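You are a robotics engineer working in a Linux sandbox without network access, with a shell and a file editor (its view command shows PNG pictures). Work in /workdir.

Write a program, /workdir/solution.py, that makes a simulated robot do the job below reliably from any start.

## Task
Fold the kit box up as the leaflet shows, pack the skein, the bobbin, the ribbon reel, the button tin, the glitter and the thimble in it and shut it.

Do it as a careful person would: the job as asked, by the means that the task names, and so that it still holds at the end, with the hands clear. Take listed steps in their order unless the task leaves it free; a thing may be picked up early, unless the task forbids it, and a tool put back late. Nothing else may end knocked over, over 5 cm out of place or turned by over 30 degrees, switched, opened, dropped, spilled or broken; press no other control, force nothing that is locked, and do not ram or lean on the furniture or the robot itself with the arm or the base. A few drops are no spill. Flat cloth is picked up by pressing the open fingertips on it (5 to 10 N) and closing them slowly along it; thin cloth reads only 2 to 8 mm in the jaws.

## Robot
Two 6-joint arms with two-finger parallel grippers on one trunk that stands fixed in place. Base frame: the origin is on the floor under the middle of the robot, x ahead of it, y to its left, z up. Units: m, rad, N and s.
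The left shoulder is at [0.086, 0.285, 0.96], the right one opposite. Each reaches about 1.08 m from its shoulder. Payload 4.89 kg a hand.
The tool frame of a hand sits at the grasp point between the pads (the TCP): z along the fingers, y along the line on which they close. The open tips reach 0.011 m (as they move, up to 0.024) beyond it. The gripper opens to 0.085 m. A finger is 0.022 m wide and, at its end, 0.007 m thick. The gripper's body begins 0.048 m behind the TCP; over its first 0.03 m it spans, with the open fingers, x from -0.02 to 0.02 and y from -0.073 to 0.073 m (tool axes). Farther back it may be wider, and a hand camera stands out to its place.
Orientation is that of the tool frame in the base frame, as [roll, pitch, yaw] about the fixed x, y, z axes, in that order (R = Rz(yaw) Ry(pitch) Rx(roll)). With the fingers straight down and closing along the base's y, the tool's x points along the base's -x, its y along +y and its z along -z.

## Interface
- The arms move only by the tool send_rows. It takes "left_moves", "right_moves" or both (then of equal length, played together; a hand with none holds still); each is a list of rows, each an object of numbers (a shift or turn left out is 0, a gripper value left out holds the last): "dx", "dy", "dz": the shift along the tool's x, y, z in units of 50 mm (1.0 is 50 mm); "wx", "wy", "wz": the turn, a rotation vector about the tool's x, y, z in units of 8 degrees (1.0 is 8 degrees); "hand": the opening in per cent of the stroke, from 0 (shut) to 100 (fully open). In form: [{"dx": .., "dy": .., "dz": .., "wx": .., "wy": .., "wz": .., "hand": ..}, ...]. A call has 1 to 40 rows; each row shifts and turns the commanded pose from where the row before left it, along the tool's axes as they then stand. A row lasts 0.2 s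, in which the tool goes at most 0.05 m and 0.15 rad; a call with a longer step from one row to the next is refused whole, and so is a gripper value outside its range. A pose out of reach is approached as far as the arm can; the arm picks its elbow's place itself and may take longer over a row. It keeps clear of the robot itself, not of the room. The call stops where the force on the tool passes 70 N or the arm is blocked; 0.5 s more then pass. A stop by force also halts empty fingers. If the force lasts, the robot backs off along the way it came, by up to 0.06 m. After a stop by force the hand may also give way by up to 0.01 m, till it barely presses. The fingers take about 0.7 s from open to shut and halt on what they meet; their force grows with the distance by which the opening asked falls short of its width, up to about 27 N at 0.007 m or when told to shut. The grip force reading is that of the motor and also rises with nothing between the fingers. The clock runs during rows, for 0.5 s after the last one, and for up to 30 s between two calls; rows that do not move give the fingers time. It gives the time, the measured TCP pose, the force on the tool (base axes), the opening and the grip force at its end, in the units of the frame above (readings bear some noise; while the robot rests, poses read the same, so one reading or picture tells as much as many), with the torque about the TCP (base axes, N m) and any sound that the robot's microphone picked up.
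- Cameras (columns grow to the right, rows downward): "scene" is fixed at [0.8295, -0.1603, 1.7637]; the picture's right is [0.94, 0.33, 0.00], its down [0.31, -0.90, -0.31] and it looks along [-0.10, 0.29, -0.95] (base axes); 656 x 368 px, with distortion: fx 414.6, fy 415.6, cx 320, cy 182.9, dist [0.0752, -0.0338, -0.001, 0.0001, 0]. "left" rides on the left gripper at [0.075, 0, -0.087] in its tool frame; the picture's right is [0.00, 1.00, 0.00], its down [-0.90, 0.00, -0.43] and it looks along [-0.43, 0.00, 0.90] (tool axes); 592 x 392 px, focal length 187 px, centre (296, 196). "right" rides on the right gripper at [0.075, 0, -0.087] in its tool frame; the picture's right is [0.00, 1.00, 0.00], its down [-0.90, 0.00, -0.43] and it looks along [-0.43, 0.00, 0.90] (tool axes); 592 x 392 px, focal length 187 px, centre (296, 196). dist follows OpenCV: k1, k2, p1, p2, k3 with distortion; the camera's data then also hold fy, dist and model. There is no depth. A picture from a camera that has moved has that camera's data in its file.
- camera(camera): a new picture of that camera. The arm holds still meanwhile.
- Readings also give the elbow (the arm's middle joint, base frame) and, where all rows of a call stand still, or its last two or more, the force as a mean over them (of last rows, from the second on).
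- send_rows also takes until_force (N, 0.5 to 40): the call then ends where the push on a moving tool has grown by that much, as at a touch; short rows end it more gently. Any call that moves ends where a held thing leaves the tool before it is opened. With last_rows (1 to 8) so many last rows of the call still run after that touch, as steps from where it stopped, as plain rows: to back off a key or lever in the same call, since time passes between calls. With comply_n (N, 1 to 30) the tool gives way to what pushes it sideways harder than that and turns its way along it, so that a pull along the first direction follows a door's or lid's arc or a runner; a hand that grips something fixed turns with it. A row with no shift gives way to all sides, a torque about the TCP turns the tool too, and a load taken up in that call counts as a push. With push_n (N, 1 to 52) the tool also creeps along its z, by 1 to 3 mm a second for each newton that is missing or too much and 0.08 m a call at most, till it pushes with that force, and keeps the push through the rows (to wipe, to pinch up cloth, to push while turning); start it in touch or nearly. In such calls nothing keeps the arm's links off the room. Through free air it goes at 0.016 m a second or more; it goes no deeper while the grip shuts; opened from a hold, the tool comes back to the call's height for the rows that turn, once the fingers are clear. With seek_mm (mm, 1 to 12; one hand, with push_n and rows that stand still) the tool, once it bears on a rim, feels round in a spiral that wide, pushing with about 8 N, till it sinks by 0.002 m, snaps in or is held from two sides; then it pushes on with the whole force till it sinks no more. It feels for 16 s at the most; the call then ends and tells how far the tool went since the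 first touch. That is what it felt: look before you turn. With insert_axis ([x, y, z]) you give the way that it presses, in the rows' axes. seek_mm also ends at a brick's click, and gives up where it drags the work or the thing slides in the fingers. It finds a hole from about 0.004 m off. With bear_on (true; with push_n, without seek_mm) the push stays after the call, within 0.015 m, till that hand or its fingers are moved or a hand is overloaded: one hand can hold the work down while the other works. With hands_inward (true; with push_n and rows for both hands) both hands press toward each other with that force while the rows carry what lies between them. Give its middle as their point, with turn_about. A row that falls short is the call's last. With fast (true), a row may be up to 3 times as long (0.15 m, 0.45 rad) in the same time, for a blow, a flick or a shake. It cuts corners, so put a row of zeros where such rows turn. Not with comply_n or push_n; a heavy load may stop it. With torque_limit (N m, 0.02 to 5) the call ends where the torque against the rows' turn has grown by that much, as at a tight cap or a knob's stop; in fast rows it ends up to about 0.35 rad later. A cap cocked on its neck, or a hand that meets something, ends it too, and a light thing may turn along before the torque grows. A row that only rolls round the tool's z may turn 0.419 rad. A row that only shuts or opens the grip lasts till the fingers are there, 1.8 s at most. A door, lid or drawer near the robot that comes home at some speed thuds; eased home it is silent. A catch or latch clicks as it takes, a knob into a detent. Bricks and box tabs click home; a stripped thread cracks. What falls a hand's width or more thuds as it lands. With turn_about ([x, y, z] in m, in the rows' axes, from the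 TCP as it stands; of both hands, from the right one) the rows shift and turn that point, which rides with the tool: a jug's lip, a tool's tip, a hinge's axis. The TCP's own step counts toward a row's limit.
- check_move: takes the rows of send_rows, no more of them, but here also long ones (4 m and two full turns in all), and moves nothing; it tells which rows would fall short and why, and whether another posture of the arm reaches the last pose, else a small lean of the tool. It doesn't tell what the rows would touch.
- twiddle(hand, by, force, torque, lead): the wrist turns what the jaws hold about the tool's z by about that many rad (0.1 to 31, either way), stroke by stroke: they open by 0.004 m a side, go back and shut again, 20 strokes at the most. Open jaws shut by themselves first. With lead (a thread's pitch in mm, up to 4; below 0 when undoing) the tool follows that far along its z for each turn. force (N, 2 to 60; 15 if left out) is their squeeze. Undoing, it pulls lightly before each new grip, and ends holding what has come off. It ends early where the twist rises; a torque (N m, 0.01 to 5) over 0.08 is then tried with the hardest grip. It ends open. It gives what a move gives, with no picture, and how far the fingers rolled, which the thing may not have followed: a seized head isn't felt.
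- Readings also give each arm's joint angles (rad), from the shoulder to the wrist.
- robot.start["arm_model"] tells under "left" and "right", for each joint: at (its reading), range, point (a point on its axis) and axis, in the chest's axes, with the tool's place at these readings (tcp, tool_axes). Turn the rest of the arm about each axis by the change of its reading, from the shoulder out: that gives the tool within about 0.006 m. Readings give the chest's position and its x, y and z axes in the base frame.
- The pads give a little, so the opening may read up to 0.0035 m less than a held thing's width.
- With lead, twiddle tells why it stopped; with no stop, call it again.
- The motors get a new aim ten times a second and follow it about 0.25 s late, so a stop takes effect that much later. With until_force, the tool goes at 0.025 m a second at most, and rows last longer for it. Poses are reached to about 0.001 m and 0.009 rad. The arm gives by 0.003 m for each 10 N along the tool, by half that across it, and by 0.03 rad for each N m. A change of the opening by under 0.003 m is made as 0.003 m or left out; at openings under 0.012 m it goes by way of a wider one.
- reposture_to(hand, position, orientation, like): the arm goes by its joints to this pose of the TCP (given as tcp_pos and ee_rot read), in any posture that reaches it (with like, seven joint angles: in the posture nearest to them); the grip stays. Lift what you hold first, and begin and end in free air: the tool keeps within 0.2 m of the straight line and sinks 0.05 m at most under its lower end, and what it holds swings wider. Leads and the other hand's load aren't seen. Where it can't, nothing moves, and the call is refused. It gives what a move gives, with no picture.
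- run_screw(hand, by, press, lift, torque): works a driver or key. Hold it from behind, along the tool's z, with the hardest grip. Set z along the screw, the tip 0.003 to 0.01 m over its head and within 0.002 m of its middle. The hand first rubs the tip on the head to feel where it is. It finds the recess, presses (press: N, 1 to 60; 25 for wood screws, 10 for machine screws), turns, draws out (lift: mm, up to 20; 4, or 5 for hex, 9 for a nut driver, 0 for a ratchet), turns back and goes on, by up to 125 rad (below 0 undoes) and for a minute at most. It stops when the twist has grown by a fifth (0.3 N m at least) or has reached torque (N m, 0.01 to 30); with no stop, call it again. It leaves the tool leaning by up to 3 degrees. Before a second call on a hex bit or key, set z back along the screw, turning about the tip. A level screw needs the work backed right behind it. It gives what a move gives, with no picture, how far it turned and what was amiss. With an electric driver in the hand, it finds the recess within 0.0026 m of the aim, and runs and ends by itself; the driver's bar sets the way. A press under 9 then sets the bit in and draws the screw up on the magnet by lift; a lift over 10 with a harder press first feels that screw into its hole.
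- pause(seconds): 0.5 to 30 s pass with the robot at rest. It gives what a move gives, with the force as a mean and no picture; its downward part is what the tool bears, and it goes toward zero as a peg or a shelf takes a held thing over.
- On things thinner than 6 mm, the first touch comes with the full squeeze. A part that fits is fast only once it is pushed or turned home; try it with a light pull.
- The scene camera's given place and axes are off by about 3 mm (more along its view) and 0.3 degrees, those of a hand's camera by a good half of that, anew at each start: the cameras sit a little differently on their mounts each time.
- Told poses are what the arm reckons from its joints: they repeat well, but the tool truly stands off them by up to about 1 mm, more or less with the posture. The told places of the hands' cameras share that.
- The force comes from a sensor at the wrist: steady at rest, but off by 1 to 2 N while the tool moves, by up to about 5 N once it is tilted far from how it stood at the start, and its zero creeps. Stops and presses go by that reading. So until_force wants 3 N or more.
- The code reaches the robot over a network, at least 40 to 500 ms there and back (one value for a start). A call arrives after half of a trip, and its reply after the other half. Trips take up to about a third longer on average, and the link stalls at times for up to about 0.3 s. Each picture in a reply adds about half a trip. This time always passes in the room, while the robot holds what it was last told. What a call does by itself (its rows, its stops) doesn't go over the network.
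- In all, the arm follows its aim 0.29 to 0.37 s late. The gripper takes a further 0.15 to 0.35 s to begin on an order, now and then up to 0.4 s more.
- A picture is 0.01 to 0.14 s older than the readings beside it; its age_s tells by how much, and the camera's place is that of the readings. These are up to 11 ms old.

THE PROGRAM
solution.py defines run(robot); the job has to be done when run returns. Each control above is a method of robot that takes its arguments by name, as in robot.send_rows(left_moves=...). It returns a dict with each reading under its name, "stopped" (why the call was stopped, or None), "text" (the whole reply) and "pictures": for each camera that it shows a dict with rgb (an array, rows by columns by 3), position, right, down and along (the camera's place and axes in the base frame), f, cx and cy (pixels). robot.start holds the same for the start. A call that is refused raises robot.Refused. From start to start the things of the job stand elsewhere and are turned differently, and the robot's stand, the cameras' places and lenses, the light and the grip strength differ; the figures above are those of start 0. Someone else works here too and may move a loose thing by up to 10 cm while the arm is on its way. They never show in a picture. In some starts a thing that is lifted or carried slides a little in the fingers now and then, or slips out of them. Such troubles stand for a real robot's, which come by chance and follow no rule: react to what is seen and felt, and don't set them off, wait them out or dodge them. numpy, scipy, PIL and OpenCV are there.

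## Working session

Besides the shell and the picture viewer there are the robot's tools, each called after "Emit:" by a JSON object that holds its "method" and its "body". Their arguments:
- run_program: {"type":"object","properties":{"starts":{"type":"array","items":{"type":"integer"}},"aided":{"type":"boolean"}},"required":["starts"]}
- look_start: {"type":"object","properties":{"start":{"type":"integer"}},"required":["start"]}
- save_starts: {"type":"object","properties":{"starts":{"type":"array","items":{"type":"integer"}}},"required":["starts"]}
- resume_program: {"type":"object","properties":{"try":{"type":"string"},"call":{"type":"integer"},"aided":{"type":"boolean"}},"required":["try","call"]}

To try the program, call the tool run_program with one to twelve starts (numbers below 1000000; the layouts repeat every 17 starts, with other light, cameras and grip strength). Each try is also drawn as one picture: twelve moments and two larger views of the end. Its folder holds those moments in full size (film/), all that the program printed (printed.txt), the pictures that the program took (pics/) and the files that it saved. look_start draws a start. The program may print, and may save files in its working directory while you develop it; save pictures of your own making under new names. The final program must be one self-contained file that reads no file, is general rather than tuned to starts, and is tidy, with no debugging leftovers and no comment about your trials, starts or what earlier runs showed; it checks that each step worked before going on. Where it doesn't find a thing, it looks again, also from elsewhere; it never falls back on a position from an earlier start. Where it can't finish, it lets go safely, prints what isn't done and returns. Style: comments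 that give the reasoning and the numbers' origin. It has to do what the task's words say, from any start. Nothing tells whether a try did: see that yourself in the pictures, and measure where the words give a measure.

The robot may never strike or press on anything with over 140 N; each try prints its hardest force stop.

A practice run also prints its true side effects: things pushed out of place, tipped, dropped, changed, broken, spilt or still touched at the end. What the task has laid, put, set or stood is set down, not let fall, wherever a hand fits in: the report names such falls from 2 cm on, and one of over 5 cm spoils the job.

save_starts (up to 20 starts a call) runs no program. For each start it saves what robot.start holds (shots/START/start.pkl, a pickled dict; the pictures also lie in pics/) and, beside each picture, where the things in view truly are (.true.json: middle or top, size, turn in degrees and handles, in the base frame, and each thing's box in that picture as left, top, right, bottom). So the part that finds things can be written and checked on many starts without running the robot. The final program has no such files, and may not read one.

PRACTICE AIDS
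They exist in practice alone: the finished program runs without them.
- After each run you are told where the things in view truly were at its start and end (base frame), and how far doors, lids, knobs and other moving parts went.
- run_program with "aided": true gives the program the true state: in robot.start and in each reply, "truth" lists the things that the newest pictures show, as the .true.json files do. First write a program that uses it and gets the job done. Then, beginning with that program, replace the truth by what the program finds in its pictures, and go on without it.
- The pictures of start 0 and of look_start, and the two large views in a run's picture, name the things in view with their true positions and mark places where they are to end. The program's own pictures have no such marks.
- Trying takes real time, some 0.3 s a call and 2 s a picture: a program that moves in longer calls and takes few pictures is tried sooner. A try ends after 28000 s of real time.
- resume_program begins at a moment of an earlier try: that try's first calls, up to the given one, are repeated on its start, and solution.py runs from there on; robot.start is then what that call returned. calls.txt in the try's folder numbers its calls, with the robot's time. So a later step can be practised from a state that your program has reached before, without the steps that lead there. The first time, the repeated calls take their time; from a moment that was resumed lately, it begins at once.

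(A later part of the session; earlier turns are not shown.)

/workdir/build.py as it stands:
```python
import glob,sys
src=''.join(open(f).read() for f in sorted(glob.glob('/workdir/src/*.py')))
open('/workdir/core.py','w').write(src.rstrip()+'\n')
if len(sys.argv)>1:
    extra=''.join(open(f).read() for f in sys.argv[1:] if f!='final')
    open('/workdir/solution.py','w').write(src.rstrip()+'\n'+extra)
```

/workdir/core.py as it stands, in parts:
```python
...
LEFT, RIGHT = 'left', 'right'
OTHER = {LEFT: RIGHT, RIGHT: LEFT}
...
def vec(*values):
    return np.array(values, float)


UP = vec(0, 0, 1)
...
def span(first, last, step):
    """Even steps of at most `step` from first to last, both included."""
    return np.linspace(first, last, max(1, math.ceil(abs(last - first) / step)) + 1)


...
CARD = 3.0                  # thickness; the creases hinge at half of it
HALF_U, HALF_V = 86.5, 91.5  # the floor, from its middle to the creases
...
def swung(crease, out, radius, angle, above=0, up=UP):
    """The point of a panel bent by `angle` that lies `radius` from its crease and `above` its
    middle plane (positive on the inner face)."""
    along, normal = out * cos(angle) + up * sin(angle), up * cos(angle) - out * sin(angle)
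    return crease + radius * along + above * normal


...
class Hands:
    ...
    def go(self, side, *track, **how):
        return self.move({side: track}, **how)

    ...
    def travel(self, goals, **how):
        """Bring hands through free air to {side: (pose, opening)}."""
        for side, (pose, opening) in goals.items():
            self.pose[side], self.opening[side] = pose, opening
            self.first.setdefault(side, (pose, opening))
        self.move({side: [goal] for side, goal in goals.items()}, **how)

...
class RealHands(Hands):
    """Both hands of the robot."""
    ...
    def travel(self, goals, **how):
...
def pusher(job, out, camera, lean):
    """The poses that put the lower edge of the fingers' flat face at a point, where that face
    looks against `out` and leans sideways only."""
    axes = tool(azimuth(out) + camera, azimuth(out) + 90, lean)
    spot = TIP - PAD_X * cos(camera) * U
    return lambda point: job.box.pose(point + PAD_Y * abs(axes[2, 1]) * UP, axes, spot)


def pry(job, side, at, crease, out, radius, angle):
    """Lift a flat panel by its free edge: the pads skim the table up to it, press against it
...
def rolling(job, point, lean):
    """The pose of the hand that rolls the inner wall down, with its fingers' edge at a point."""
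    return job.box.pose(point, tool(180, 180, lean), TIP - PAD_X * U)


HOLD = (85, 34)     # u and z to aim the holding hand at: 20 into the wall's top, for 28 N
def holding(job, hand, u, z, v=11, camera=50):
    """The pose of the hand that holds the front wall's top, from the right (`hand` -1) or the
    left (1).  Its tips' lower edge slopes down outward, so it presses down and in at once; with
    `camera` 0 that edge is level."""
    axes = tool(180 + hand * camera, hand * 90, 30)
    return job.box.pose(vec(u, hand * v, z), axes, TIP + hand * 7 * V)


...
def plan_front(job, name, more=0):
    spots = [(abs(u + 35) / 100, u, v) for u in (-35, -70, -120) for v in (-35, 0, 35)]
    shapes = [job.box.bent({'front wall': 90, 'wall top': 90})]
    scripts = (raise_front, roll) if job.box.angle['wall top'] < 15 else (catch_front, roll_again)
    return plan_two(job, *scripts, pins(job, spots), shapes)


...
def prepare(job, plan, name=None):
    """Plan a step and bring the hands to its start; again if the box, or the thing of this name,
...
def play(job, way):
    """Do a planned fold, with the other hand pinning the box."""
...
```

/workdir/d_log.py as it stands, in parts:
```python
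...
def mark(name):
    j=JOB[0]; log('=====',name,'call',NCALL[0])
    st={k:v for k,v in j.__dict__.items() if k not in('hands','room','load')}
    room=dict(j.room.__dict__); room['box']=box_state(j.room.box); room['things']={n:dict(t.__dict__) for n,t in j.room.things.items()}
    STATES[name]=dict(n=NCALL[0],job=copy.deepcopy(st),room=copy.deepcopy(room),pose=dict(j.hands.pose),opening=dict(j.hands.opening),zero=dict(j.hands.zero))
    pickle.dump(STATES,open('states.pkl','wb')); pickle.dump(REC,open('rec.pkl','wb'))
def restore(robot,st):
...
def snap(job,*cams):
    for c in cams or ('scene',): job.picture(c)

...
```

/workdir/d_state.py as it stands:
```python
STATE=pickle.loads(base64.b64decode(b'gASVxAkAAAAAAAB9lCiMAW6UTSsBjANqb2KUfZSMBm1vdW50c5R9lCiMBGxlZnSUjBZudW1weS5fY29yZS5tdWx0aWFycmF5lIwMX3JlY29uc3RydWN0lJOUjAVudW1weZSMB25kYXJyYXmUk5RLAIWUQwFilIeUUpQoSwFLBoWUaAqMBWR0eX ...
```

```bash
cd /workdir; cat d_log.py d_full.py emb.py recs.py dev.py ed.py; ls runs | tail -20
```

```text
# ---- development harness (not part of the final program) ----
import pickle,traceback,base64,builtins,time
np.set_printoptions(suppress=True,precision=1,linewidth=200)
REC=[]; NCALL=[0]; JOB=[None]; STATES={}; TRUTH={}
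def log(*a):
    with open('log.txt','a') as f: builtins.print(*a,file=f)
_call=RealHands.call
def _logged(self,control,**kw):
    r=_call(self,control,**kw); NCALL[0]+=1
    if control=='camera':
        tt=r.get('truth') or []; tt=tt.get('things',tt) if isinstance(tt,dict) else tt
        TRUTH.clear(); TRUTH.update({t['name']:t for t in tt})
        REC.append(dict({k:v for k,v in {**self.reply,**r}.items() if k not in('arm_model','pictures')},n=NCALL[0],box=box_state(self.room.box),mounts=copy.deepcopy(JOB[0].mounts),
            pictures={c:{k:v for k,v in s.items() if k!='rgb'} for c,s in r['pictures'].items()}))
        log(NCALL[0],'  pic',kw['camera'],true_line(self.room.box))
    else:
        ex=[l[:170] for l in r['text'].split('\n') if l and not l.startswith(('left','right','chest','time_s')) and 'as much as was asked' not in l and 'stops so far' not in l]
        out=[]
        for s in OTHER:
            if s+'_moves' in kw or norm(self.force(s))>3:
                p=carry(self.measured(s),TIP); f=self.force(s); b=self.room.box
                if b is not None: p=carry(invert(b.frame),p); f=f@b.frame[:3,:3]
                out.append(f"{s[0].upper() if s+'_moves' in kw else s[0]}{p.round(1)} F{f.round(0)} w{self.width(s):.0f}")
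        log(NCALL[0],'t%.0f'%r['time_s'],' '.join(out),('STOP '+str(r['stopped'])[:75]) if r['stopped'] else '',ex or '')
    return r
RealHands.call=_logged
def box_state(b): return None if b is None else (b.origin.copy(),b.yaw,dict(b.angle))
TNAME={'right side':'left side','left side':'right side','right front ear':'left front ear','left front ear':'right front ear','right back ear':'left back ear','left back ear':'right back ear','right wing':'left lid wing','left wing':'right lid wing','flap':'lid flap'}
def short(n): return ''.join(w[0] for w in n.split()) if ' ' in n else n
def true_line(b):
    if not TRUTH or b is None: return ''
    out=[]
    if 'kit box' in TRUTH:
        t=TRUTH['kit box']; out.append(f"true@{carry(invert(b.frame),1000*vec(*t['centre']))[:2]} {wrap(t['yaw']-90-b.yaw):.1f} tilt{t['tilt']}")
    for n in PANELS:
        t=TRUTH.get('kit box '+TNAME.get(n,n))
        if t and 'now' in t and abs(t['now'])>1: out.append(f"{short(n)}={t['now']:.0f}")
    for n in SIZES:
        t=TRUTH.get(n)
        if t and (n not in LAST or norm(vec(*t['centre'])-LAST[n]['centre'])>0.004 or t['tilt']!=LAST[n]['tilt']):
            LAST[n]=t; log('    TRUE',n,1000*vec(*t['centre']),'inbox',carry(invert(b.frame),1000*vec(*t['centre'])),'yaw',t['yaw'],'tilt',t['tilt'])
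    return ' '.join(out)
LAST={}
def mark(name):
    j=JOB[0]; log('=====',name,'call',NCALL[0])
    st={k:v for k,v in j.__dict__.items() if k not in('hands','room','load')}
    room=dict(j.room.__dict__); room['box']=box_state(j.room.box); room['things']={n:dict(t.__dict__) for n,t in j.room.things.items()}
    STATES[name]=dict(n=NCALL[0],job=copy.deepcopy(st),room=copy.deepcopy(room),pose=dict(j.hands.pose),opening=dict(j.hands.opening),zero=dict(j.hands.zero))
    pickle.dump(STATES,open('states.pkl','wb')); pickle.dump(REC,open('rec.pkl','wb'))
def restore(robot,st):
    extra='left_tcp_pos' not in robot.start
    class R:
        Refused=robot.Refused
        start=robot.pause(seconds=0.5) if extra else robot.start
        def __getattr__(s,k): return getattr(robot,k)
    j=Job(R()); JOB[0]=j; j.__dict__.update(st['job']); j.room.__dict__.update(st['room']); NCALL[0]=st['n']+extra
    o,y,a=st['room']['box']; j.room.box=Box(o,y); j.room.box.angle=a
    j.room.things={}
    for n,d in st['room']['things'].items(): t=Thing.__new__(Thing); t.__dict__.update(d); j.room.things[n]=t
    j.hands.pose,j.hands.opening,j.hands.zero=st['pose'],st['opening'],st['zero']
    return j
def guarded(f):
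    def run(robot):
        try: f(robot)
        except Exception:
            log(traceback.format_exc()); builtins.print(traceback.format_exc()[-500:])
        pickle.dump(REC,open('rec.pkl','wb'))
    return run

NAMES=list(SIZES)
def est_line(b):
    return f"est@{b.origin.round(1)} {b.yaw:.1f} "+' '.join(f"{short(n)}={a:.0f}" for n,a in b.angle.items() if abs(a)>1)
_locate=locate
def locate(box,pictures,changed=()):
    b,sure=_locate(box,pictures,changed)
    log('    locate',len(pictures),sure,[f'{x:.0f}/{y}' for x,y in [edge_tally(b,pictures,n) for n in [PANELS,*([n] for n in changed)]]],est_line(b),'|',true_line(b))
    return b,sure
_begin=Job.begin
def begin(self,way):
    log('    begin %.1f'%way.cost,way.script.__name__,[a if not isinstance(a,np.ndarray) else '' for a in way.arguments],'least %.0f'%way.trial.least,(carry(invert(self.box.frame),carry(way.stand.pose,TIP)).round(),(way.stand.pose[:3,2]@self.box.frame[:3,:3]).round(2).tolist()) if way.stand and way.stand.force else '')
    _begin(self,way)
Job.begin=begin
def true_things(job):
    for n in NAMES:
        if n in TRUTH: job.room.things[n]=Thing(n,level(vec(*1000*vec(*TRUTH[n]['centre'][:2]),job.room.top),TRUTH[n]['yaw'] if n=='skein' else 0))

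_follow=RealHands.follow
def follow(self,side,poses,opening):
    n=NCALL[0]; _follow(self,side,poses,opening)
    if NCALL[0]>n:
        m=self.measured(side); b=self.pose[side]
        log('    off',side[0],(m[:3,3]-b[:3,3]).round(1),Rotation.from_matrix(m[:3,:3]@b[:3,:3].T).as_rotvec(degrees=True).round(1))
RealHands.follow=follow
def snap(job,*cams):
    for c in cams or ('scene',): job.picture(c)

def print(*a): log('PRINT',*a); builtins.print(*a)
def find(job,name,cams=()):
    for c in cams: job.picture(c)
    if not cams or name not in TRUTH:
        th=job.room.things.get(name)
        job.view(th.frame[:3,3],230) if th else None
    if name not in TRUTH: job.picture('scene')
    t=TRUTH[name]; old=job.room.things.get(name)
    yaw=t['yaw'] if name=='skein' else azimuth(old.frame[:3,0]) if old else 0
    if old and abs(wrap(yaw-azimuth(old.frame[:3,0])))>90: yaw+=180
    job.room.things[name]=Thing(name,level(vec(*1000*vec(*t['centre'][:2]),job.room.top),yaw))
@guarded
def run(robot):
    job=JOB[0]=Job(robot); A=list(FOLDS)
    survey(job); mark('survey')
    snap(job); true_things(job)
    for x,y in ((560,110),(560,300),(780,110),(780,300)):
        job.view(carry(job.room.table,(x,y,0)),300); true_things(job)
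    mark('items')
    fold(job,A[0]); make_room(job,A[1:7]); mark('moved1')
    for n in A[1:7]: fold(job,n); mark(n)
    make_room(job,A[7:11]); mark('moved2')
    for n in A[7:11]: fold(job,n); mark(n)
    for n in SIZES: pack(job,n); mark(n)
    shut(job); mark('lid')
# emb.py RUN MARK -> d_state.py with the pickled state
import sys,pickle,base64,glob
st=pickle.load(open(glob.glob(f'/workdir/runs/{sys.argv[1]}*')[0]+'/states.pkl','rb'))[sys.argv[2]]
open('/workdir/d_state.py','w').write('\nSTATE=pickle.loads(base64.b64decode(%r))\n'%base64.b64encode(pickle.dumps(st)))
print('call',st['n'])
from dev import *
import re
def load(run):
    """list of dicts with pic, box (belief), truth"""
    run=glob.glob(f'/workdir/runs/{run}*')[0]; rec=pickle.load(open(run+'/rec.pkl','rb'))
    files=sorted(f[:-4] for f in glob.glob(run+'/pics/*.png') if '/000_' not in f)
    js=[json.load(open(f+'.json')) if __import__('os').path.exists(f+'.json') else None for f in files]
    out=[]; k=0
    for r in rec:
        cam,s=list(r['pictures'].items())[0]
        while k<len(files) and not (files[k].endswith(cam) and (cam=='scene' or np.allclose(js[k]['position'],s['position'],atol=2e-4))): k+=1
        if k>=len(files): break
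        s=dict(s,rgb=cv2.imread(files[k]+'.png')[:,:,::-1].copy()); k+=1
        b=None
        if r['box']: b=Box(*r['box'][:2]); b.angle=dict(r['box'][2])
        tt=r.get('truth') or []; tt=tt.get('things',tt) if isinstance(tt,dict) else tt
        out.append(dict(n=r['n'],pic=Picture(s,cam,arms_of(r),copy.deepcopy(r['mounts'])),box=b,truth={t['name']:t for t in tt},file=files[k-1],r=r))
    return out
TNAME={'right side':'left side','left side':'right side','right front ear':'left front ear','left front ear':'right front ear','right back ear':'left back ear','left back ear':'right back ear','right wing':'left lid wing','left wing':'right lid wing','flap':'lid flap'}
def true_box(e):
    b=e['box'].bent({}); t=e['truth']['kit box']; b.origin[:2]=1000*vec(*t['centre'][:2]); b.yaw=t['yaw']-90
    for n in PANELS:
        t=e['truth'].get('kit box '+TNAME.get(n,n))
        if t and 'now' in t: b.angle[n]=t['now']
    return b
from core import *
import core,json,pickle,glob,time,lay
np.set_printoptions(suppress=True,precision=2,linewidth=200)
def mounts0(): return {c:np.zeros(6) for c in (LEFT,RIGHT,'scene')}
def pose_of(d,h): return frame(np.array(d[h+'_tcp_pos'])*1000,Rotation.from_euler('xyz',d[h+'_ee_rot']).as_matrix())
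def arms_of(d): return [Posture(h,pose_of(d,h)).spheres(min(85,d[h+'_width']*1000)) for h in (LEFT,RIGHT)]
def start_pics(i):
    d=pickle.load(open(f'/workdir/shots/{i}/start.pkl','rb')); m=mounts0()
    return [Picture(s,c,arms_of(d),m) for c,s in d['pictures'].items()]
def shot(prefix):
    c=json.load(open(prefix+'.json')); c['rgb']=cv2.imread(prefix+'.png')[:,:,::-1].copy(); return c
def draw(pic,box=None,k=2,mask=True):
    im=np.clip(pic.rgb,0,255).astype(np.uint8)[:,:,::-1].copy()
    if mask: im[pic.clear<0.5,0]=np.clip(im[pic.clear<0.5,0].astype(int)+70,0,255)
    im=cv2.resize(im,None,fx=k,fy=k,interpolation=cv2.INTER_CUBIC)
    if box is not None:
        n,pl,px,nr=visible_edges(box,pic,PANELS); m=red_steps(pic,px,nr,2)
        for p,mm in zip(px,m):
            cv2.circle(im,tuple(np.round(((p+0.5)*k-0.5)*8).astype(int).tolist()),8,(0,255,0) if abs(mm)<1 else (0,255,255) if abs(mm)<3 else (255,0,255),-1,cv2.LINE_AA,3)
    return im
def sheet(ims,cols,path='/workdir/tmp/a.png'):
    H=max(i.shape[0] for i in ims); W=max(i.shape[1] for i in ims); out=np.zeros((H*-(-len(ims)//cols),W*cols,3),np.uint8)
    for k,i in enumerate(ims): out[H*(k//cols):H*(k//cols)+i.shape[0],W*(k%cols):W*(k%cols)+i.shape[1]]=i
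    cv2.imwrite(path,out)
def sub(path,*pairs):
    p='/workdir/'+path; s=open(p).read()
    for a,b in zip(pairs[::2],pairs[1::2]):
        assert s.count(a)==1,(path,s.count(a),a[:80])
        s=s.replace(a,b)
    open(p,'w').write(s)
def cut(path,start,end,new):
    p='/workdir/'+path; s=open(p).read(); i=s.index(start); j=s.index(end,i+1) if end else len(s)
    open(p,'w').write(s[:i]+new+s[j:])
034_start0
035_start0
036_start0
036_start11
036_start5
037_start11
038_start11
039_start11
040_start11
041_start11
042_start11
043_start11
044_start0
044_start13
044_start4
044_start9
045_start1
045_start16
045_start7
045_start8
```

```bash
cd /workdir/runs; for r in 045_start16 045_start1 045_start7 044_start0; do echo "#### $r"; awk '/===== left back ear/{f=1} /===== front wall/{f=0} f' $r/log.txt | grep -v "off \| pic " | cut -c1-190 | head -32; done
```

```text
#### 045_start16
===== left back ear call 120
    begin 5.4 raise_front ['left', -1] least 41 (array([-120.,  -35.,    7.]), [0.19, 0.32, -0.93])
121 t218 L[209.7   8.8  80.4] F[-1.  0.  1.] w0  
122 t220 R[-120.   -35.    76.3] F[-0. -1. -0.] w0  
    locate 2 True ['287/384'] est@[621.  222.5 739.7] 27.6 rs=89 rfe=92 rbe=91 ls=90 lfe=93 lbe=93 | true@[-0.7 -1.4] 0.4 tilt0 rs=89 rbe=92 lbe=94
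    begin 5.4 raise_front ['left', -1] least 41 (array([-119.,  -35.,    7.]), [0.19, 0.32, -0.93])
125 t222 R[-119.4  -34.9   12.7] F[ 1. -0.  0.] w0  
126 t223 R[-119.6  -35.2    6.5] F[-8.  0. 30.] w0  
127 t225 L[210.4   8.5  80.4] F[ 0. -1. -1.] w0 r[-119.6  -35.2    6.5] F[-8.  1. 30.] w0  
128 t227 L[209.9   8.8   5.6] F[-0.  1.  1.] w0 r[-119.5  -35.3    6.5] F[-8.  1. 30.] w0  
129 t228 L[210.    9.    0.3] F[0. 0. 3.] w0 r[-119.5  -35.3    6.5] F[-8.  1. 29.] w0  
130 t230 L[203.2  10.    2.5] F[19.  2.  1.] w0 r[-119.7  -35.1    6.5] F[-9.  1. 30.] w0  
131 t233 L[178.2   9.4  43.8] F[9. 2. 7.] w0 r[-119.7  -35.2    6.5] F[-8.  0. 29.] w0  
132 t234 L[206.8   8.   28.2] F[-0.  0.  0.] w0 r[-119.7  -35.2    6.5] F[-9.  0. 30.] w0  
133 t240 L[57.4  8.3 63.2] F[2. 0. 5.] w0 r[-119.6  -35.2    6.5] F[-8.  1. 29.] w0  
134 t241 L[37.2  8.9 54.8] F[-0.  1.  4.] w0 r[-119.4  -35.1    6.5] F[-7.  1. 29.] w0  
135 t242 l[37.9  8.4 54.3] F[-1.  2.  2.] w0 R[-119.6  -35.2   76.3] F[ 1.  0. -0.] w0  
136 t247 R[ 96.9 -85.8  96.7] F[0. 1. 0.] w0  
137 t248 R[99.2 -8.  71.3] F[-1. -1. -1.] w0  
138 t251 l[36.5  8.6 53. ] F[-7.  4. -1.] w0 R[92.5 -8.7 58.1] F[ 7. -3. 37.] w0  
139 t253 L[47.6  0.5  8.6] F[-15.   8.   7.] w0 r[95.1 -8.6 57.2] F[ 7. -2. 34.] w0  
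140 t256 L[56.  -3.   7.6] F[-54.   5. -10.] w0 R[ 98.8 -13.   58.9] F[46. -5. 31.] w0  
141 t258 L[56.6 -3.   7.5] F[-58.   8.  12.] w0 R[ 99.2 -13.2  58.8] F[44. -6. 30.] w0  
142 t260 l[77.1 -3.5  8.6] F[-3.  1.  5.] w0 R[81.6 -5.7 41.6] F[-0. -5. 12.] w0  
143 t262 L[79.6 -0.9 14.5] F[-2. 18. -4.] w0 R[ 81.7 -12.7  39.9] F[  3. -17.   6.] w0  
144 t263 L[80.3 -1.4 15. ] F[-9. 17. -4.] w0 R[ 81.7 -13.2  40.2] F[  9. -16.   5.] w0  
145 t264 L[80.6 -1.6 15.6] F[-16.  17.  -5.] w0 R[ 81.5 -13.2  40.7] F[ 16. -16.   5.] w0  
146 t265 L[81.2 -1.9 16.5] F[-25.  16.  -4.] w0 R[ 81.7 -13.4  41.5] F[ 25. -14.   5.] w0  
147 t266 L[82.2 -2.4 17.4] F[-32.  16.  -5.] w0 R[ 81.9 -14.3  42.2] F[ 32. -15.   6.] w0  
148 t268 L[79.2 -2.4  8.9] F[-7. 16.  9.] w0 R[ 83.9 -11.   37.2] F[  5. -13.   2.] w0  
149 t271 l[77.6 -4.7  8.7] F[-3.  1.  6.] w0 R[82.6 -5.6 40. ] F[ 4. -1.  6.] w0  
150 t273 L[15.8 -3.9 78.4] F[0. 1. 0.] w0 R[85.7 -5.1 36.2] F[-1. -0. -1.] w0  
#### 045_start1
===== left back ear call 120
    begin 5.5 raise_front ['left', -1] least 24 (array([-120.,  -35.,    8.]), [0.25, 0.43, -0.87])
121 t261 L[210.9   7.2  80.7] F[-1.  0.  1.] w0  
122 t263 R[-120.7  -34.5   77.6] F[ 0.  0. -0.] w0  
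    locate 2 True ['291/403'] est@[571.4 362.1 739.1] -3.7 rs=90 rfe=94 rbe=89 ls=90 lfe=91 lbe=94 | true@[-0.3 -1.1] -0.3 tilt0 rbe=92 lbe=93
    begin 5.5 raise_front ['left', -1] least 24 (array([-120.,  -37.,    8.]), [0.25, 0.43, -0.87])
125 t265 R[-120.6  -36.2   12.9] F[-0. -0.  0.] w0  
126 t267 R[-120.   -36.1    8.8] F[-4. -7. 27.] w0  
127 t268 L[210.3   7.4  80.7] F[ 0. -0.  0.] w0 r[-120.   -36.1    8.8] F[-4. -6. 27.] w0  
128 t270 L[210.5   6.9   7.5] F[ 0.  0. -0.] w0 r[-120.   -36.     8.8] F[-4. -6. 27.] w0  
129 t272 L[210.3   7.   -0.2] F[0. 1. 3.] w0 r[-120.   -36.     8.8] F[-4. -6. 27.] w0  
130 t274 L[202.    8.9   1.8] F[19.  3. -0.] w0 r[-122.3  -35.5    8.8] F[-8. -5. 28.] w0  
131 t278 L[177.7   8.1  43.3] F[8. 2. 7.] w0 r[-122.5  -35.5    8.8] F[-8. -5. 28.] w0  
132 t280 L[207.1   7.   28.9] F[-0.  0. -0.] w0 r[-122.3  -35.5    8.8] F[-8. -5. 28.] w0  
133 t286 L[57.4  7.7 63.5] F[3. 0. 3.] w0 r[-122.2  -35.4    8.8] F[-7. -4. 27.] w0  
134 t287 L[37.7  7.9 55.1] F[1. 1. 3.] w0 r[-122.2  -35.4    8.8] F[-7. -5. 28.] w0  
135 t289 R[-120.7  -36.7   76.6] F[-1. -0. -1.] w0  
136 t294 R[ 96.7 -85.9  95.6] F[-0.  1.  1.] w0  
137 t296 R[98.6 -6.7 70.8] F[-0. -2. -0.] w0  
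138 t298 l[37.1  7.6 54.1] F[-5.  2.  0.] w0 R[94.3 -7.5 58.1] F[ 5. -6. 35.] w0  
139 t301 L[49.5 -1.3  8.5] F[-10.   4.   5.] w0 r[94.1 -7.3 57.9] F[ 5. -5. 35.] w0  
140 t304 L[60.1 -4.5  7.5] F[-44.   4. -10.] w0 R[100.4 -11.   57.9] F[36. -4. 31.] w0  
141 t306 L[72.3 -4.7 11.4] F[-22.   2.  14.] w0 R[92.3 -8.9 55.6] F[17. -3. 30.] w0  
142 t308 l[74.2 -5.1  8.4] F[-14.  -0.   7.] w0 R[87.3 -5.5 55.8] F[10. -4. 28.] w0  ['heard: click, click']
143 t311 L[15.4 -4.2 79.8] F[0. 0. 1.] w0 R[87.5 -5.1 55.7] F[-1. -7. 31.] w0  
144 t313 R[ 91.5 -83.8 111.8] F[ 0. -0. -1.] w0  
    locate 2 True ['264/288', '0/0'] est@[575.6 364.5 739.1] -4.9 rs=89 rfe=90 rbe=91 ls=90 lfe=90 lbe=92 fw=90 wt=90 iw=90 | true@[-0.4 -1.6] -0.1 tilt0 rs=90 rfe=90 rbe=92 ls=89 lbe=93 fw=
#### 045_start7
===== left back ear call 135
    begin 5.1 raise_front ['right', 1] least 63 (array([-120.,   35.,    7.]), [0.19, -0.32, -0.93])
136 t300 R[210.4  -8.   80.9] F[ 1.  2. -2.] w0  
137 t303 L[-120.5   35.1   76.8] F[-0. -0. -0.] w0  
    locate 2 True ['277/350'] est@[ 613.3 -200.5  740.1] -29.9 rs=92 rfe=92 rbe=91 ls=87 lfe=94 lbe=93 | true@[-0.5  0.3] -0.1 tilt0 rbe=94 ls=88 lbe=93
    begin 5.1 raise_front ['right', 1] least 63 (array([-120.,   35.,    7.]), [0.19, -0.32, -0.93])
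140 t305 L[-120.5   34.9   12.3] F[ 0. -0.  0.] w0  
141 t307 L[-120.3   34.8    5.9] F[-8. -1. 29.] w0  
142 t309 l[-120.3   34.8    5.9] F[-7. -1. 29.] w0 R[210.2  -7.5  81. ] F[-0. -0.  0.] w0  
143 t311 l[-120.2   34.7    5.9] F[-8. -1. 29.] w0 R[210.3  -7.8   6.2] F[ 1.  0. -0.] w0  
144 t312 l[-120.2   34.7    5.9] F[-7. -1. 29.] w0 R[210.6  -8.2   0. ] F[ 0. -0.  3.] w0  
145 t315 l[-120.5   34.7    5.9] F[-9. -1. 30.] w0 R[203.5  -9.1   2.1] F[19. -2. -0.] w0  
146 t318 l[-120.5   34.8    5.9] F[-8. -1. 29.] w0 R[179.7  -9.   44.6] F[10. -3.  9.] w0  
147 t320 l[-120.5   34.8    5.9] F[-9. -1. 29.] w0 R[207.4  -7.8  29. ] F[ 0.  1. -0.] w0  
148 t325 l[-120.4   34.8    5.9] F[-8. -1. 29.] w0 R[56.7 -7.6 62.9] F[3. 0. 4.] w0  
149 t327 l[-120.4   34.8    5.9] F[-7. -1. 29.] w0 R[38.2 -7.4 54.5] F[1. 1. 2.] w0  
150 t329 L[-120.5   35.1   76.7] F[ 0. -1. -0.] w0  
151 t336 L[96.9 85.3 96.4] F[ 0. -0. -0.] w0  
152 t337 L[98.5  7.1 71.9] F[1. 1. 2.] w0  
153 t340 L[92.7  8.4 57.7] F[ 6.  2. 38.] w0 r[36.8 -8.2 53.1] F[-5. -3. -4.] w0  
154 t343 l[92.6  8.1 52.6] F[ 1.  2. 30.] w0 R[51.6  2.3  8.7] F[-3. -1.  3.] w0  
155 t346 L[91.5  8.4 52.7] F[25. -1. 26.] w0 R[69.1  3.9 12.1] F[-20.   1.  -7.] w0  
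156 t347 L[91.4  8.5 52.8] F[32. -1. 26.] w0 R[69.1  4.  12.2] F[-29.  -3.  -8.] w0  
157 t349 L[91.5  8.8 52.8] F[36. -0. 26.] w0 R[69.1  4.6 12. ] F[-36.  -2.  -8.] w0  
158 t351 L[91.5  9.1 52.8] F[17.  3. 28.] w0 R[69.5  4.9 10.8] F[-26.  -3.  12.] w0  
159 t353 L[84.9  8.3 54.3] F[ 4.  8. 29.] w0 r[76.4  4.7  8.7] F[-6. -0.  3.] w0  ['heard: click, click']
160 t356 L[88.4  7.6 53.7] F[-3.  7. 30.] w0 R[16.3  4.5 79.3] F[ 1.  0. -2.] w0  
161 t358 L[ 92.   83.7 112.6] F[-0. -0.  0.] w0  
    locate 2 True ['279/296', '0/0'] est@[ 620.4 -206.1  740.1] -29.4 rs=88 rfe=90 rbe=93 ls=89 lfe=90 lbe=92 fw=91 wt=90 iw=90 | true@[-1.3 -0.6] 0.4 tilt0 rs=89 rbe=93 ls=89 lfe=90 lbe=92 
#### 044_start0
===== left back ear call 130
    begin 5.3 raise_front ['left', -1] least 79 (array([-120.,  -35.,    7.]), [0.19, 0.32, -0.93])
131 t243 L[211.1   7.9  78.6] F[-0. -0.  0.] w0  
132 t245 R[-120.3  -34.7   77.2] F[ 0. -0.  1.] w0  
    locate 2 True ['261/351'] est@[523.4 177.5 739.6] 0.2 rs=87 rfe=92 rbe=92 ls=91 lfe=93 lbe=92 | true@[-0.4 -2.5] -0.2 tilt0 rbe=93 lbe=92
    begin 5.3 raise_front ['left', -1] least 79 (array([-121.,  -36.,    7.]), [0.19, 0.32, -0.93])
135 t247 R[-120.5  -35.    13.9] F[ 0. -1. -0.] w0  
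136 t248 R[-120.3  -34.9    6.5] F[-4. -5. 26.] w0  
137 t249 R[-120.3  -34.8    6.4] F[-5. -6. 31.] w0  
138 t250 L[210.5   7.3  79.2] F[ 1. -0. -0.] w0 r[-120.3  -34.8    6.4] F[-5. -6. 31.] w0  
139 t252 L[210.2   7.3   4.7] F[-0.  0.  0.] w0 r[-120.3  -34.8    6.4] F[-5. -5. 31.] w0  
140 t254 L[203.2   9.4   0.6] F[19.  3.  1.] w0 r[-121.   -34.8    6.2] F[-7. -3. 31.] w0  
141 t257 L[175.6   8.1  39.8] F[5. 1. 2.] w0 r[-121.4  -34.8    6.2] F[-7. -3. 31.] w0  
142 t258 L[207.    7.8  28.1] F[-1.  0.  0.] w0 r[-121.4  -34.8    6.2] F[-8. -3. 31.] w0  
143 t264 L[56.8  7.8 62.7] F[1. 1. 5.] w0 r[-121.3  -34.8    6.2] F[-7. -3. 31.] w0  
144 t265 L[37.6  8.  54. ] F[-0.  0.  3.] w0 r[-121.3  -34.8    6.2] F[-6. -3. 31.] w0  
145 t267 R[-120.3  -35.7   78.2] F[ 0.  0. -1.] w0  
146 t272 R[ 97.8 -86.   97.7] F[ 0.  0. -0.] w0  
147 t273 R[99.7 -7.1 72.5] F[ 0. -0. -0.] w0  
148 t275 l[36.4  8.6 51.9] F[-5.  4. -1.] w0 R[94.2 -7.8 56.2] F[ 4. -5. 35.] w0  
149 t278 L[51.1 -1.8  8.8] F[-7.  3.  7.] w0 r[93.6 -7.1 52. ] F[ 3. -2. 28.] w0  
150 t281 L[67.6 -4.2 12.6] F[-27.   2.  -2.] w0 R[92.5 -7.4 51.9] F[20.  1. 25.] w0  
151 t282 L[67.9 -4.4 12.7] F[-34.   3.  -2.] w0 R[92.7 -7.7 52. ] F[27.  1. 23.] w0  
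152 t283 L[68.8 -4.9 12.5] F[-41.   1.  -2.] w0 R[93.4 -7.9 52.1] F[33.  1. 24.] w0  
153 t285 L[69.1 -4.7 10.8] F[-30.   1.  16.] w0 R[93.3 -7.9 52. ] F[19. -2. 24.] w0  
154 t287 l[71.8 -5.4  8.5] F[-20.  -0.  10.] w0 R[88.2 -4.4 55. ] F[12.  1. 29.] w0  ['heard: click, click']
155 t290 L[16.1 -4.2 78.7] F[-1.  1. -0.] w0 R[88.1 -4.3 54.5] F[ 1. -1. 32.] w0  
156 t291 R[ 92.8 -84.  113.5] F[ 1.  1. -0.] w0  
    locate 2 True ['245/277', '0/0'] est@[525.4 178.2 739.6] 0.0 rs=87 rfe=90 rbe=92 ls=91 lfe=90 lbe=92 fw=90 wt=90 iw=90 | true@[-0.4 -2.2] -0.0 tilt0 rs=89 rfe=90 rbe=93 ls=89 lfe=90 fw=8
```

```bash
cd /workdir; export OMP_NUM_THREADS=1 OPENBLAS_NUM_THREADS=1; python emb.py 045_start16 'left back ear'
cat > d_x.py <<'E'

_c2=RealHands.call
PEEK=[False]
def _peek(self,control,**kw):
    r=_c2(self,control,**kw)
    if PEEK[0] and control=='send_rows': _c2(self,'camera',camera='scene')
    return r
RealHands.call=_peek
@guarded
def run(robot):
    job=restore(robot,STATE)
    way=prepare(job,lambda: plan_front(job,'front wall'))
    play(job,way._replace(sequel=None)); mark('raised')
    snap(job); PEEK[0]=True
    side,hand=way.arguments
    other, how = OTHER[side], dict(touch='card', shapes=(), close=True)
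    job.hands.travel({side: (rolling(job, vec(48, -hand * 8, 58), 22), 0),
                      other: (holding(job, hand, 92, 95, 90), 0)}, touch='card', shapes=())
    job.hands.go(other, holding(job, hand, 94, 70), **how); mark('over')
    job.hands.go(other, holding(job, hand, 88, 52), step=6, **how)
    job.hands.go(other, holding(job, hand, *HOLD), step=6, **how)
    for a in span(5,65,15):
        point = swung(vec(80.5, -hand * (8-a/6.5), 54), -U, 42 + a / 20, a, 0.5, -UP)
        job.hands.go(side,rolling(job, point, 22 + a / 7),step=10,**how)
    snap(job,LEFT,RIGHT)
E
python build.py d_log.py d_state.py d_x.py
```

```text
call 120
```

Emit:
{"method": "resume_program", "body": {"try": "045_start16", "call": 120, "aided": true}}

```text
start 16: the program ran to its end; ended at 257 s after 36 calls; force stops 0; side effects: kit box is still touched; kit box roll is still touched; kit box inner is still touched; picture: runs/046_start16/film.png
truly, at the start (base frame, m): kit box middle [0.617, 0.22, 0.741], turned 117.0 degrees; skein middle [0.99, 0.381, 0.756], turned 103.0 degrees; kit box inside top [0.615, 0.219, 0.743], turned 117.0 degrees; bobbin middle [0.831, 0.401, 0.753], turned 69.0 degrees; ribbon reel middle [1.043, 0.114, 0.749], turned 134.0 degrees; button tin middle [0.893, 0.241, 0.75], turned -65.0 degrees; glitter middle [0.905, 0.427, 0.752], turned -152.0 degrees; thimble middle [0.836, 0.118, 0.751], turned -77.0 degrees; leaflet middle [0.645, 0.545, 0.873], turned -1.0 degrees; kit box left back ear middle [0.571, 0.065, 0.741], turned to 0.0 degrees (shut 90.0, open 0.0); kit box left lid wing middle [0.468, 0.023, 0.741], turned to 0.0 degrees (shut 90.0, open 0.0); kit box right side middle [0.563, 0.324, 0.741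], turned to 0.0 degrees (shut 90.0, open 0.0); kit box right back ear middle [0.464, 0.272, 0.741], turned to 0.0 degrees (shut 90.0, open 0.0); kit box right front ear middle [0.662, 0.376, 0.741], turned to -0.0 degrees (shut 90.0, open 0.0); kit box left side middle [0.671, 0.116, 0.741], turned to 0.0 degrees (shut 90.0, open 0.0); kit box right lid wing middle [0.37, 0.212, 0.741], turned to 0.0 degrees (shut 90.0, open 0.0)
truly, at the end (base frame, m): kit box middle [0.621, 0.221, 0.741], turned 118.0 degrees; skein middle [0.99, 0.381, 0.756], turned 103.0 degrees; kit box inside top [0.62, 0.221, 0.743], turned 118.0 degrees; bobbin middle [0.831, 0.401, 0.753], turned 69.0 degrees; ribbon reel middle [1.043, 0.114, 0.749], turned 134.0 degrees; button tin middle [0.893, 0.241, 0.75], turned -65.0 degrees; glitter middle [0.905, 0.427, 0.752], turned -152.0 degrees; kit box wall top middle [0.698, 0.262, 0.796], turned to 7.3 degrees (shut 90.0, open 0.0); kit box inner wall middle [0.676, 0.25, 0.805], turned to 69.6 degrees (shut 90.0, open 0.0); kit box front wall middle [0.698, 0.262, 0.767], turned to 89.9 degrees (shut 90.0, open 0.0); kit box left front ear middle [0.723, 0.204, 0.767], turned to 91.8 degrees (shut 90.0, open 0.0); kit box right front ear middle [0.665, 0.316, 0.768], turned to 91.9 degrees (shut 90.0, open 0.0); kit box left side middle [0.664, 0.14, 0.767], turned to 89.0 degrees (shut 90.0, open 0.0); kit box right side middle [0.578, 0.303, 0.767], turned to 88.4 degrees (shut 90.0, open 0.0); kit box left back ear middle [0.578, 0.127, 0.767], turned to 92.4 degrees (shut 90.0, open 0.0); kit box right back ear middle [0.52, 0.24, 0.768], turned to 94.0 degrees (shut 90.0, open 0.0)
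truly, parts that move: kit box left back ear turns from 90 (shut) to 0 (open) degrees: 0 at the start, -73.5 to 161.6 on the way, 92.4 at the end; kit box left lid wing turns from 90 (shut) to 0 (open) degrees: 0 at the start, 0 to 0 on the way, 0 at the end; kit box right side turns from 90 (shut) to 0 (open) degrees: 0 at the start, 0 to 159.5 on the way, 88.4 at the end; kit box right back ear turns from 90 (shut) to 0 (open) degrees: 0 at the start, -73.9 to 164.5 on the way, 94 at the end; kit box right front ear turns from 90 (shut) to 0 (open) degrees: -0 at the start, -74 to 160.4 on the way, 91.9 at the end; kit box left side turns from 90 (shut) to 0 (open) degrees: 0 at the start, 0 to 159.4 on the way, 89 at the end; kit box right lid wing turns from 90 (shut) to 0 (open) degrees: 0 at the start, 0 to 0 on the way, 0 at the end; kit box lid turns from 90 (shut) to 0 (open) degrees: -0 at the start, -0 to 0.6 on the way, 0.6 at the end
```

```bash
cd /workdir/runs; tail -24 046_start16/log.txt | sed 's/rs=.*lbe=[0-9]*//' | cut -c1-170
```

```text
===== raised call 135
136   pic scene true@[-0.4 -0.6] 0.4 tilt0 rfe=92 rbe=92 ls=88 lfe=92 fw=90 wt=14 iw=86
137 t246 R[ 96.8 -86.1  96.7] F[-0.  0. -1.] w0  
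138   pic scene true@[-0.4 -0.6] 0.4 tilt0  fw=88 wt=13 iw=88
    off r [-0.4 -0.2 -0.5] [-0.1  0.2  0.2]
139 t248 R[99.4 -7.8 70.7] F[-0. -1. -0.] w0  
140   pic scene true@[-0.8 -1.5] 0.4 tilt0  fw=88 wt=13 iw=88
===== over call 140
141 t250 l[38.   8.8 52.7] F[-4.  3. -1.] w0 R[94.3 -8.5 59.1] F[ 4. -2.  9.] w0  
142   pic scene true@[-0.8 -1.5] 0.4 tilt0  fw=88 wt=12 iw=89
143 t251 l[37.   8.9 53. ] F[-6.  3. -1.] w0 R[93.4 -8.6 58.9] F[ 6. -3. 38.] w0  
144   pic scene true@[-0.8 -1.5] 0.4 tilt0  fw=88 wt=12 iw=88
145 t252 L[29.3  7.7 46.2] F[-0.  1.  4.] w0 r[93.4 -8.6 58.6] F[ 0. -4. 39.] w0  
146   pic scene true@[-0.8 -1.5] 0.4 tilt0  fw=89 wt=12 iw=92
147 t254 L[30.6  5.2 34.2] F[-1.  1.  1.] w0 r[93.6 -8.6 58.7] F[ 1. -4. 39.] w0  
148   pic scene true@[-0.8 -1.5] 0.4 tilt0  fw=90 wt=7 iw=70
149 t255 L[35.2  2.6 23.9] F[-1.  1.  1.] w0 r[93.5 -8.5 58.7] F[ 1. -3. 39.] w0  
150   pic scene true@[-0.8 -1.5] 0.4 tilt0  fw=90 wt=7 iw=70
151 t256 L[43.1 -0.2 14.5] F[-1.  0.  1.] w0 r[93.5 -8.5 58.7] F[ 1. -3. 38.] w0  
152   pic scene true@[-0.8 -1.5] 0.4 tilt0  fw=90 wt=7 iw=70
153 t257 L[52.1 -1.9  8.7] F[-2.  2.  4.] w0 r[93.4 -8.5 58.6] F[ 1. -4. 38.] w0  
154   pic scene true@[-0.8 -1.5] 0.4 tilt0 rs=89 rfe=92 rbe=92 ls=88 lfe=92 fw=90 wt=7 iw=70
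155   pic left true@[-0.8 -1.5] 0.4 tilt0  fw=90 wt=7 iw=70
156   pic right true@[-0.8 -1.5] 0.4 tilt0  fw=90 wt=7 iw=70
```

```bash
cd /workdir; cat > d_x.py <<'E'

_c2=RealHands.call
PEEK=[False]
def _peek(self,control,**kw):
    r=_c2(self,control,**kw)
    if PEEK[0] and control=='send_rows': _c2(self,'camera',camera='scene')
    return r
RealHands.call=_peek
def raise2(job, side, hand):
    hands, at, v = job.hands, pusher(job, U, 180, 0), -hand * 8 * V
    floor, top = vec(HALF_U, 0, CARD / 2) + v, vec(HALF_U, 0, 53) + v
    PEEK[0]=True
    pry(job, side, at, vec(140, 0, CARD / 2) + v, U, 52, 62)
    track = [vec(202, 0, 4) + v]
    for angle in span(8, 104, 6):
        point = swung(floor, U, 99 if angle > 20 else 102, angle, -1.5)
        track.append(point - min(14, point[2] - 4) * UP)
    track += [swung(top, UP, 42, angle, -1.5, -U) for angle in span(40, 80, 10)]
    for i in range(0,len(track),3): hands.go(side, *map(at, track[i:i+3]), step=20, touch='card', shapes=())
    hands.go(side, rolling(job, vec(48, 0, 58) + v, 22), step=10, touch='card', shapes=())
@guarded
def run(robot):
    job=restore(robot,STATE)
    way=prepare(job,lambda: plan_front(job,'front wall'))
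    play(job,way._replace(sequel=None,script=raise2))
E
python build.py d_log.py d_state.py d_x.py
```

```text
(no output)
```

Emit:
{"method": "resume_program", "body": {"try": "045_start16", "call": 120, "aided": true}}

```text
start 16: the program ran to its end; ended at 248 s after 38 calls; force stops 0; side effects: kit box inner is still touched; picture: runs/047_start16/film.png
truly, at the start (base frame, m): kit box middle [0.617, 0.22, 0.741], turned 117.0 degrees; skein middle [0.99, 0.381, 0.756], turned 103.0 degrees; kit box inside top [0.615, 0.219, 0.743], turned 117.0 degrees; bobbin middle [0.831, 0.401, 0.753], turned 69.0 degrees; ribbon reel middle [1.043, 0.114, 0.749], turned 134.0 degrees; button tin middle [0.893, 0.241, 0.75], turned -65.0 degrees; glitter middle [0.905, 0.427, 0.752], turned -152.0 degrees; thimble middle [0.836, 0.118, 0.751], turned -77.0 degrees; leaflet middle [0.645, 0.545, 0.873], turned -1.0 degrees; kit box left back ear middle [0.571, 0.065, 0.741], turned to 0.0 degrees (shut 90.0, open 0.0); kit box left lid wing middle [0.468, 0.023, 0.741], turned to 0.0 degrees (shut 90.0, open 0.0); kit box right side middle [0.563, 0.324, 0.741], turned to 0.0 degrees (shut 90.0, open 0.0); kit box right back ear middle [0.464, 0.272, 0.741], turned to 0.0 degrees (shut 90.0, open 0.0); kit box right front ear middle [0.662, 0.376, 0.741], turned to -0.0 degrees (shut 90.0, open 0.0); kit box left side middle [0.671, 0.116, 0.741], turned to 0.0 degrees (shut 90.0, open 0.0); kit box right lid wing middle [0.37, 0.212, 0.741], turned to 0.0 degrees (shut 90.0, open 0.0)
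truly, at the end (base frame, m): kit box middle [0.621, 0.222, 0.741], turned 118.0 degrees; skein middle [0.99, 0.381, 0.756], turned 103.0 degrees; kit box inside top [0.619, 0.221, 0.743], turned 118.0 degrees; bobbin middle [0.831, 0.401, 0.753], turned 69.0 degrees; ribbon reel middle [1.043, 0.114, 0.749], turned 134.0 degrees; button tin middle [0.893, 0.241, 0.75], turned -65.0 degrees; glitter middle [0.905, 0.427, 0.752], turned -152.0 degrees; thimble middle [0.836, 0.118, 0.751], turned -77.0 degrees; kit box inner wall middle [0.674, 0.25, 0.795], turned to 84.6 degrees (shut 90.0, open 0.0); kit box wall top middle [0.696, 0.262, 0.796], turned to 15.2 degrees (shut 90.0, open 0.0); kit box front wall middle [0.697, 0.263, 0.767], turned to 89.7 degrees (shut 90.0, open 0.0); kit box left back ear middle [0.578, 0.127, 0.767], turned to 92.4 degrees (shut 90.0, open 0.0); kit box right front ear middle [0.664, 0.316, 0.768], turned to 91.9 degrees (shut 90.0, open 0.0); kit box left front ear middle [0.723, 0.205, 0.768], turned to 91.8 degrees (shut 90.0, open 0.0); kit box right side middle [0.577, 0.303, 0.767], turned to 88.4 degrees (shut 90.0, open 0.0); kit box back wall middle [0.521, 0.169, 0.741], turned to -0.0 degrees (shut 90.0, open 0.0)
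truly, parts that move: kit box left back ear turns from 90 (shut) to 0 (open) degrees: 0 at the start, 0 to 92.5 on the way, 92.4 at the end; kit box left lid wing turns from 90 (shut) to 0 (open) degrees: 0 at the start, 0 to 0 on the way, 0 at the end; kit box right side turns from 90 (shut) to 0 (open) degrees: 0 at the start, 0 to 88.4 on the way, 88.4 at the end; kit box right back ear turns from 90 (shut) to 0 (open) degrees: 0 at the start, 0 to 94.1 on the way, 94 at the end; kit box right front ear turns from 90 (shut) to 0 (open) degrees: -0 at the start, -0 to 91.9 on the way, 91.9 at the end; kit box left side turns from 90 (shut) to 0 (open) degrees: 0 at the start, 0 to 89 on the way, 89 at the end; kit box right lid wing turns from 90 (shut) to 0 (open) degrees: 0 at the start, 0 to 0 on the way, 0 at the end; kit box left front ear turns from 90 (shut) to 0 (open) degrees: 91.8 at the start, 91.8 to 91.8 on the way, 91.8 at the end
```

```bash
cd /workdir/runs; tail -32 047_start16/log.txt | sed 's/true@.*tilt0//; s/r\[-1.*//; s/[rl][fb]e=[0-9]*//g; s/[rl]s=[0-9]*//g' | cut -c1-170 | paste - - 
```

```text
128   pic scene    	    off l [0.4 0.7 0.2] [ 0.   0.  -0.1]
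129 t226 L[210.5   8.7   5.8] F[ 1. -0.  0.] w0 	130   pic scene   
131 t227 L[210.8   8.4   0.2] F[-1.  1.  4.] w0 	132   pic scene   
133 t229 L[203.1  10.    2.4] F[18.  2. -0.] w0 	134   pic scene   
135 t232 L[176.2   8.9  40.6] F[ 5. -0.  2.] w0 	136   pic scene     fw=2 wt=14 iw=48
137 t234 L[206.6   8.5  28.7] F[-0. -0.  1.] w0 	138   pic scene    wt=2 iw=21
139 t236 L[197.8   8.4  11.2] F[3. 1. 1.] w0 	140   pic scene    fw=2 wt=3 iw=23
141 t237 L[182.6   8.7  38.8] F[3. 0. 1.] w0 	142   pic scene true@[-0.3 -0.6] 0.4 tilt1    fw=8 wt=10 iw=36
143 t238 L[163.    8.6  62.5] F[4. 1. 1.] w0 	144   pic scene true@[-1.2 -0.1] 0.4 tilt3    fw=13 wt=14 iw=46 bw=3
145 t240 L[136.6   8.2  78.7] F[ 4. -2.  0.] w0 	146   pic scene true@[-1.2 -0.1] 0.4 tilt3    fw=33 wt=15 iw=51 bw=3
147 t241 L[106.1   8.2  86.7] F[ 2. -1.  1.] w0 	148   pic scene     fw=64 wt=11 iw=42
149 t242 L[75.1  8.1 84.1] F[ 1. -0.  1.] w0 	150   pic scene     fw=86 wt=10 iw=40
151 t244 L[62.8  8.7 76.3] F[ 3. -1.  3.] w0 	152   pic scene     fw=91 wt=15 iw=48
153 t245 L[56.9  8.5 63.4] F[ 2. -1.  4.] w0 	154   pic scene     fw=91 wt=18 iw=67
155 t246 L[37.4  7.9 54.6] F[1. 1. 3.] w0 	156   pic scene      fw=90 wt=16 iw=82
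157 t248 R[-119.4  -35.4   76.5] F[-0.  0. -0.] w0  	158   pic scene      fw=90 wt=15 iw=85
```

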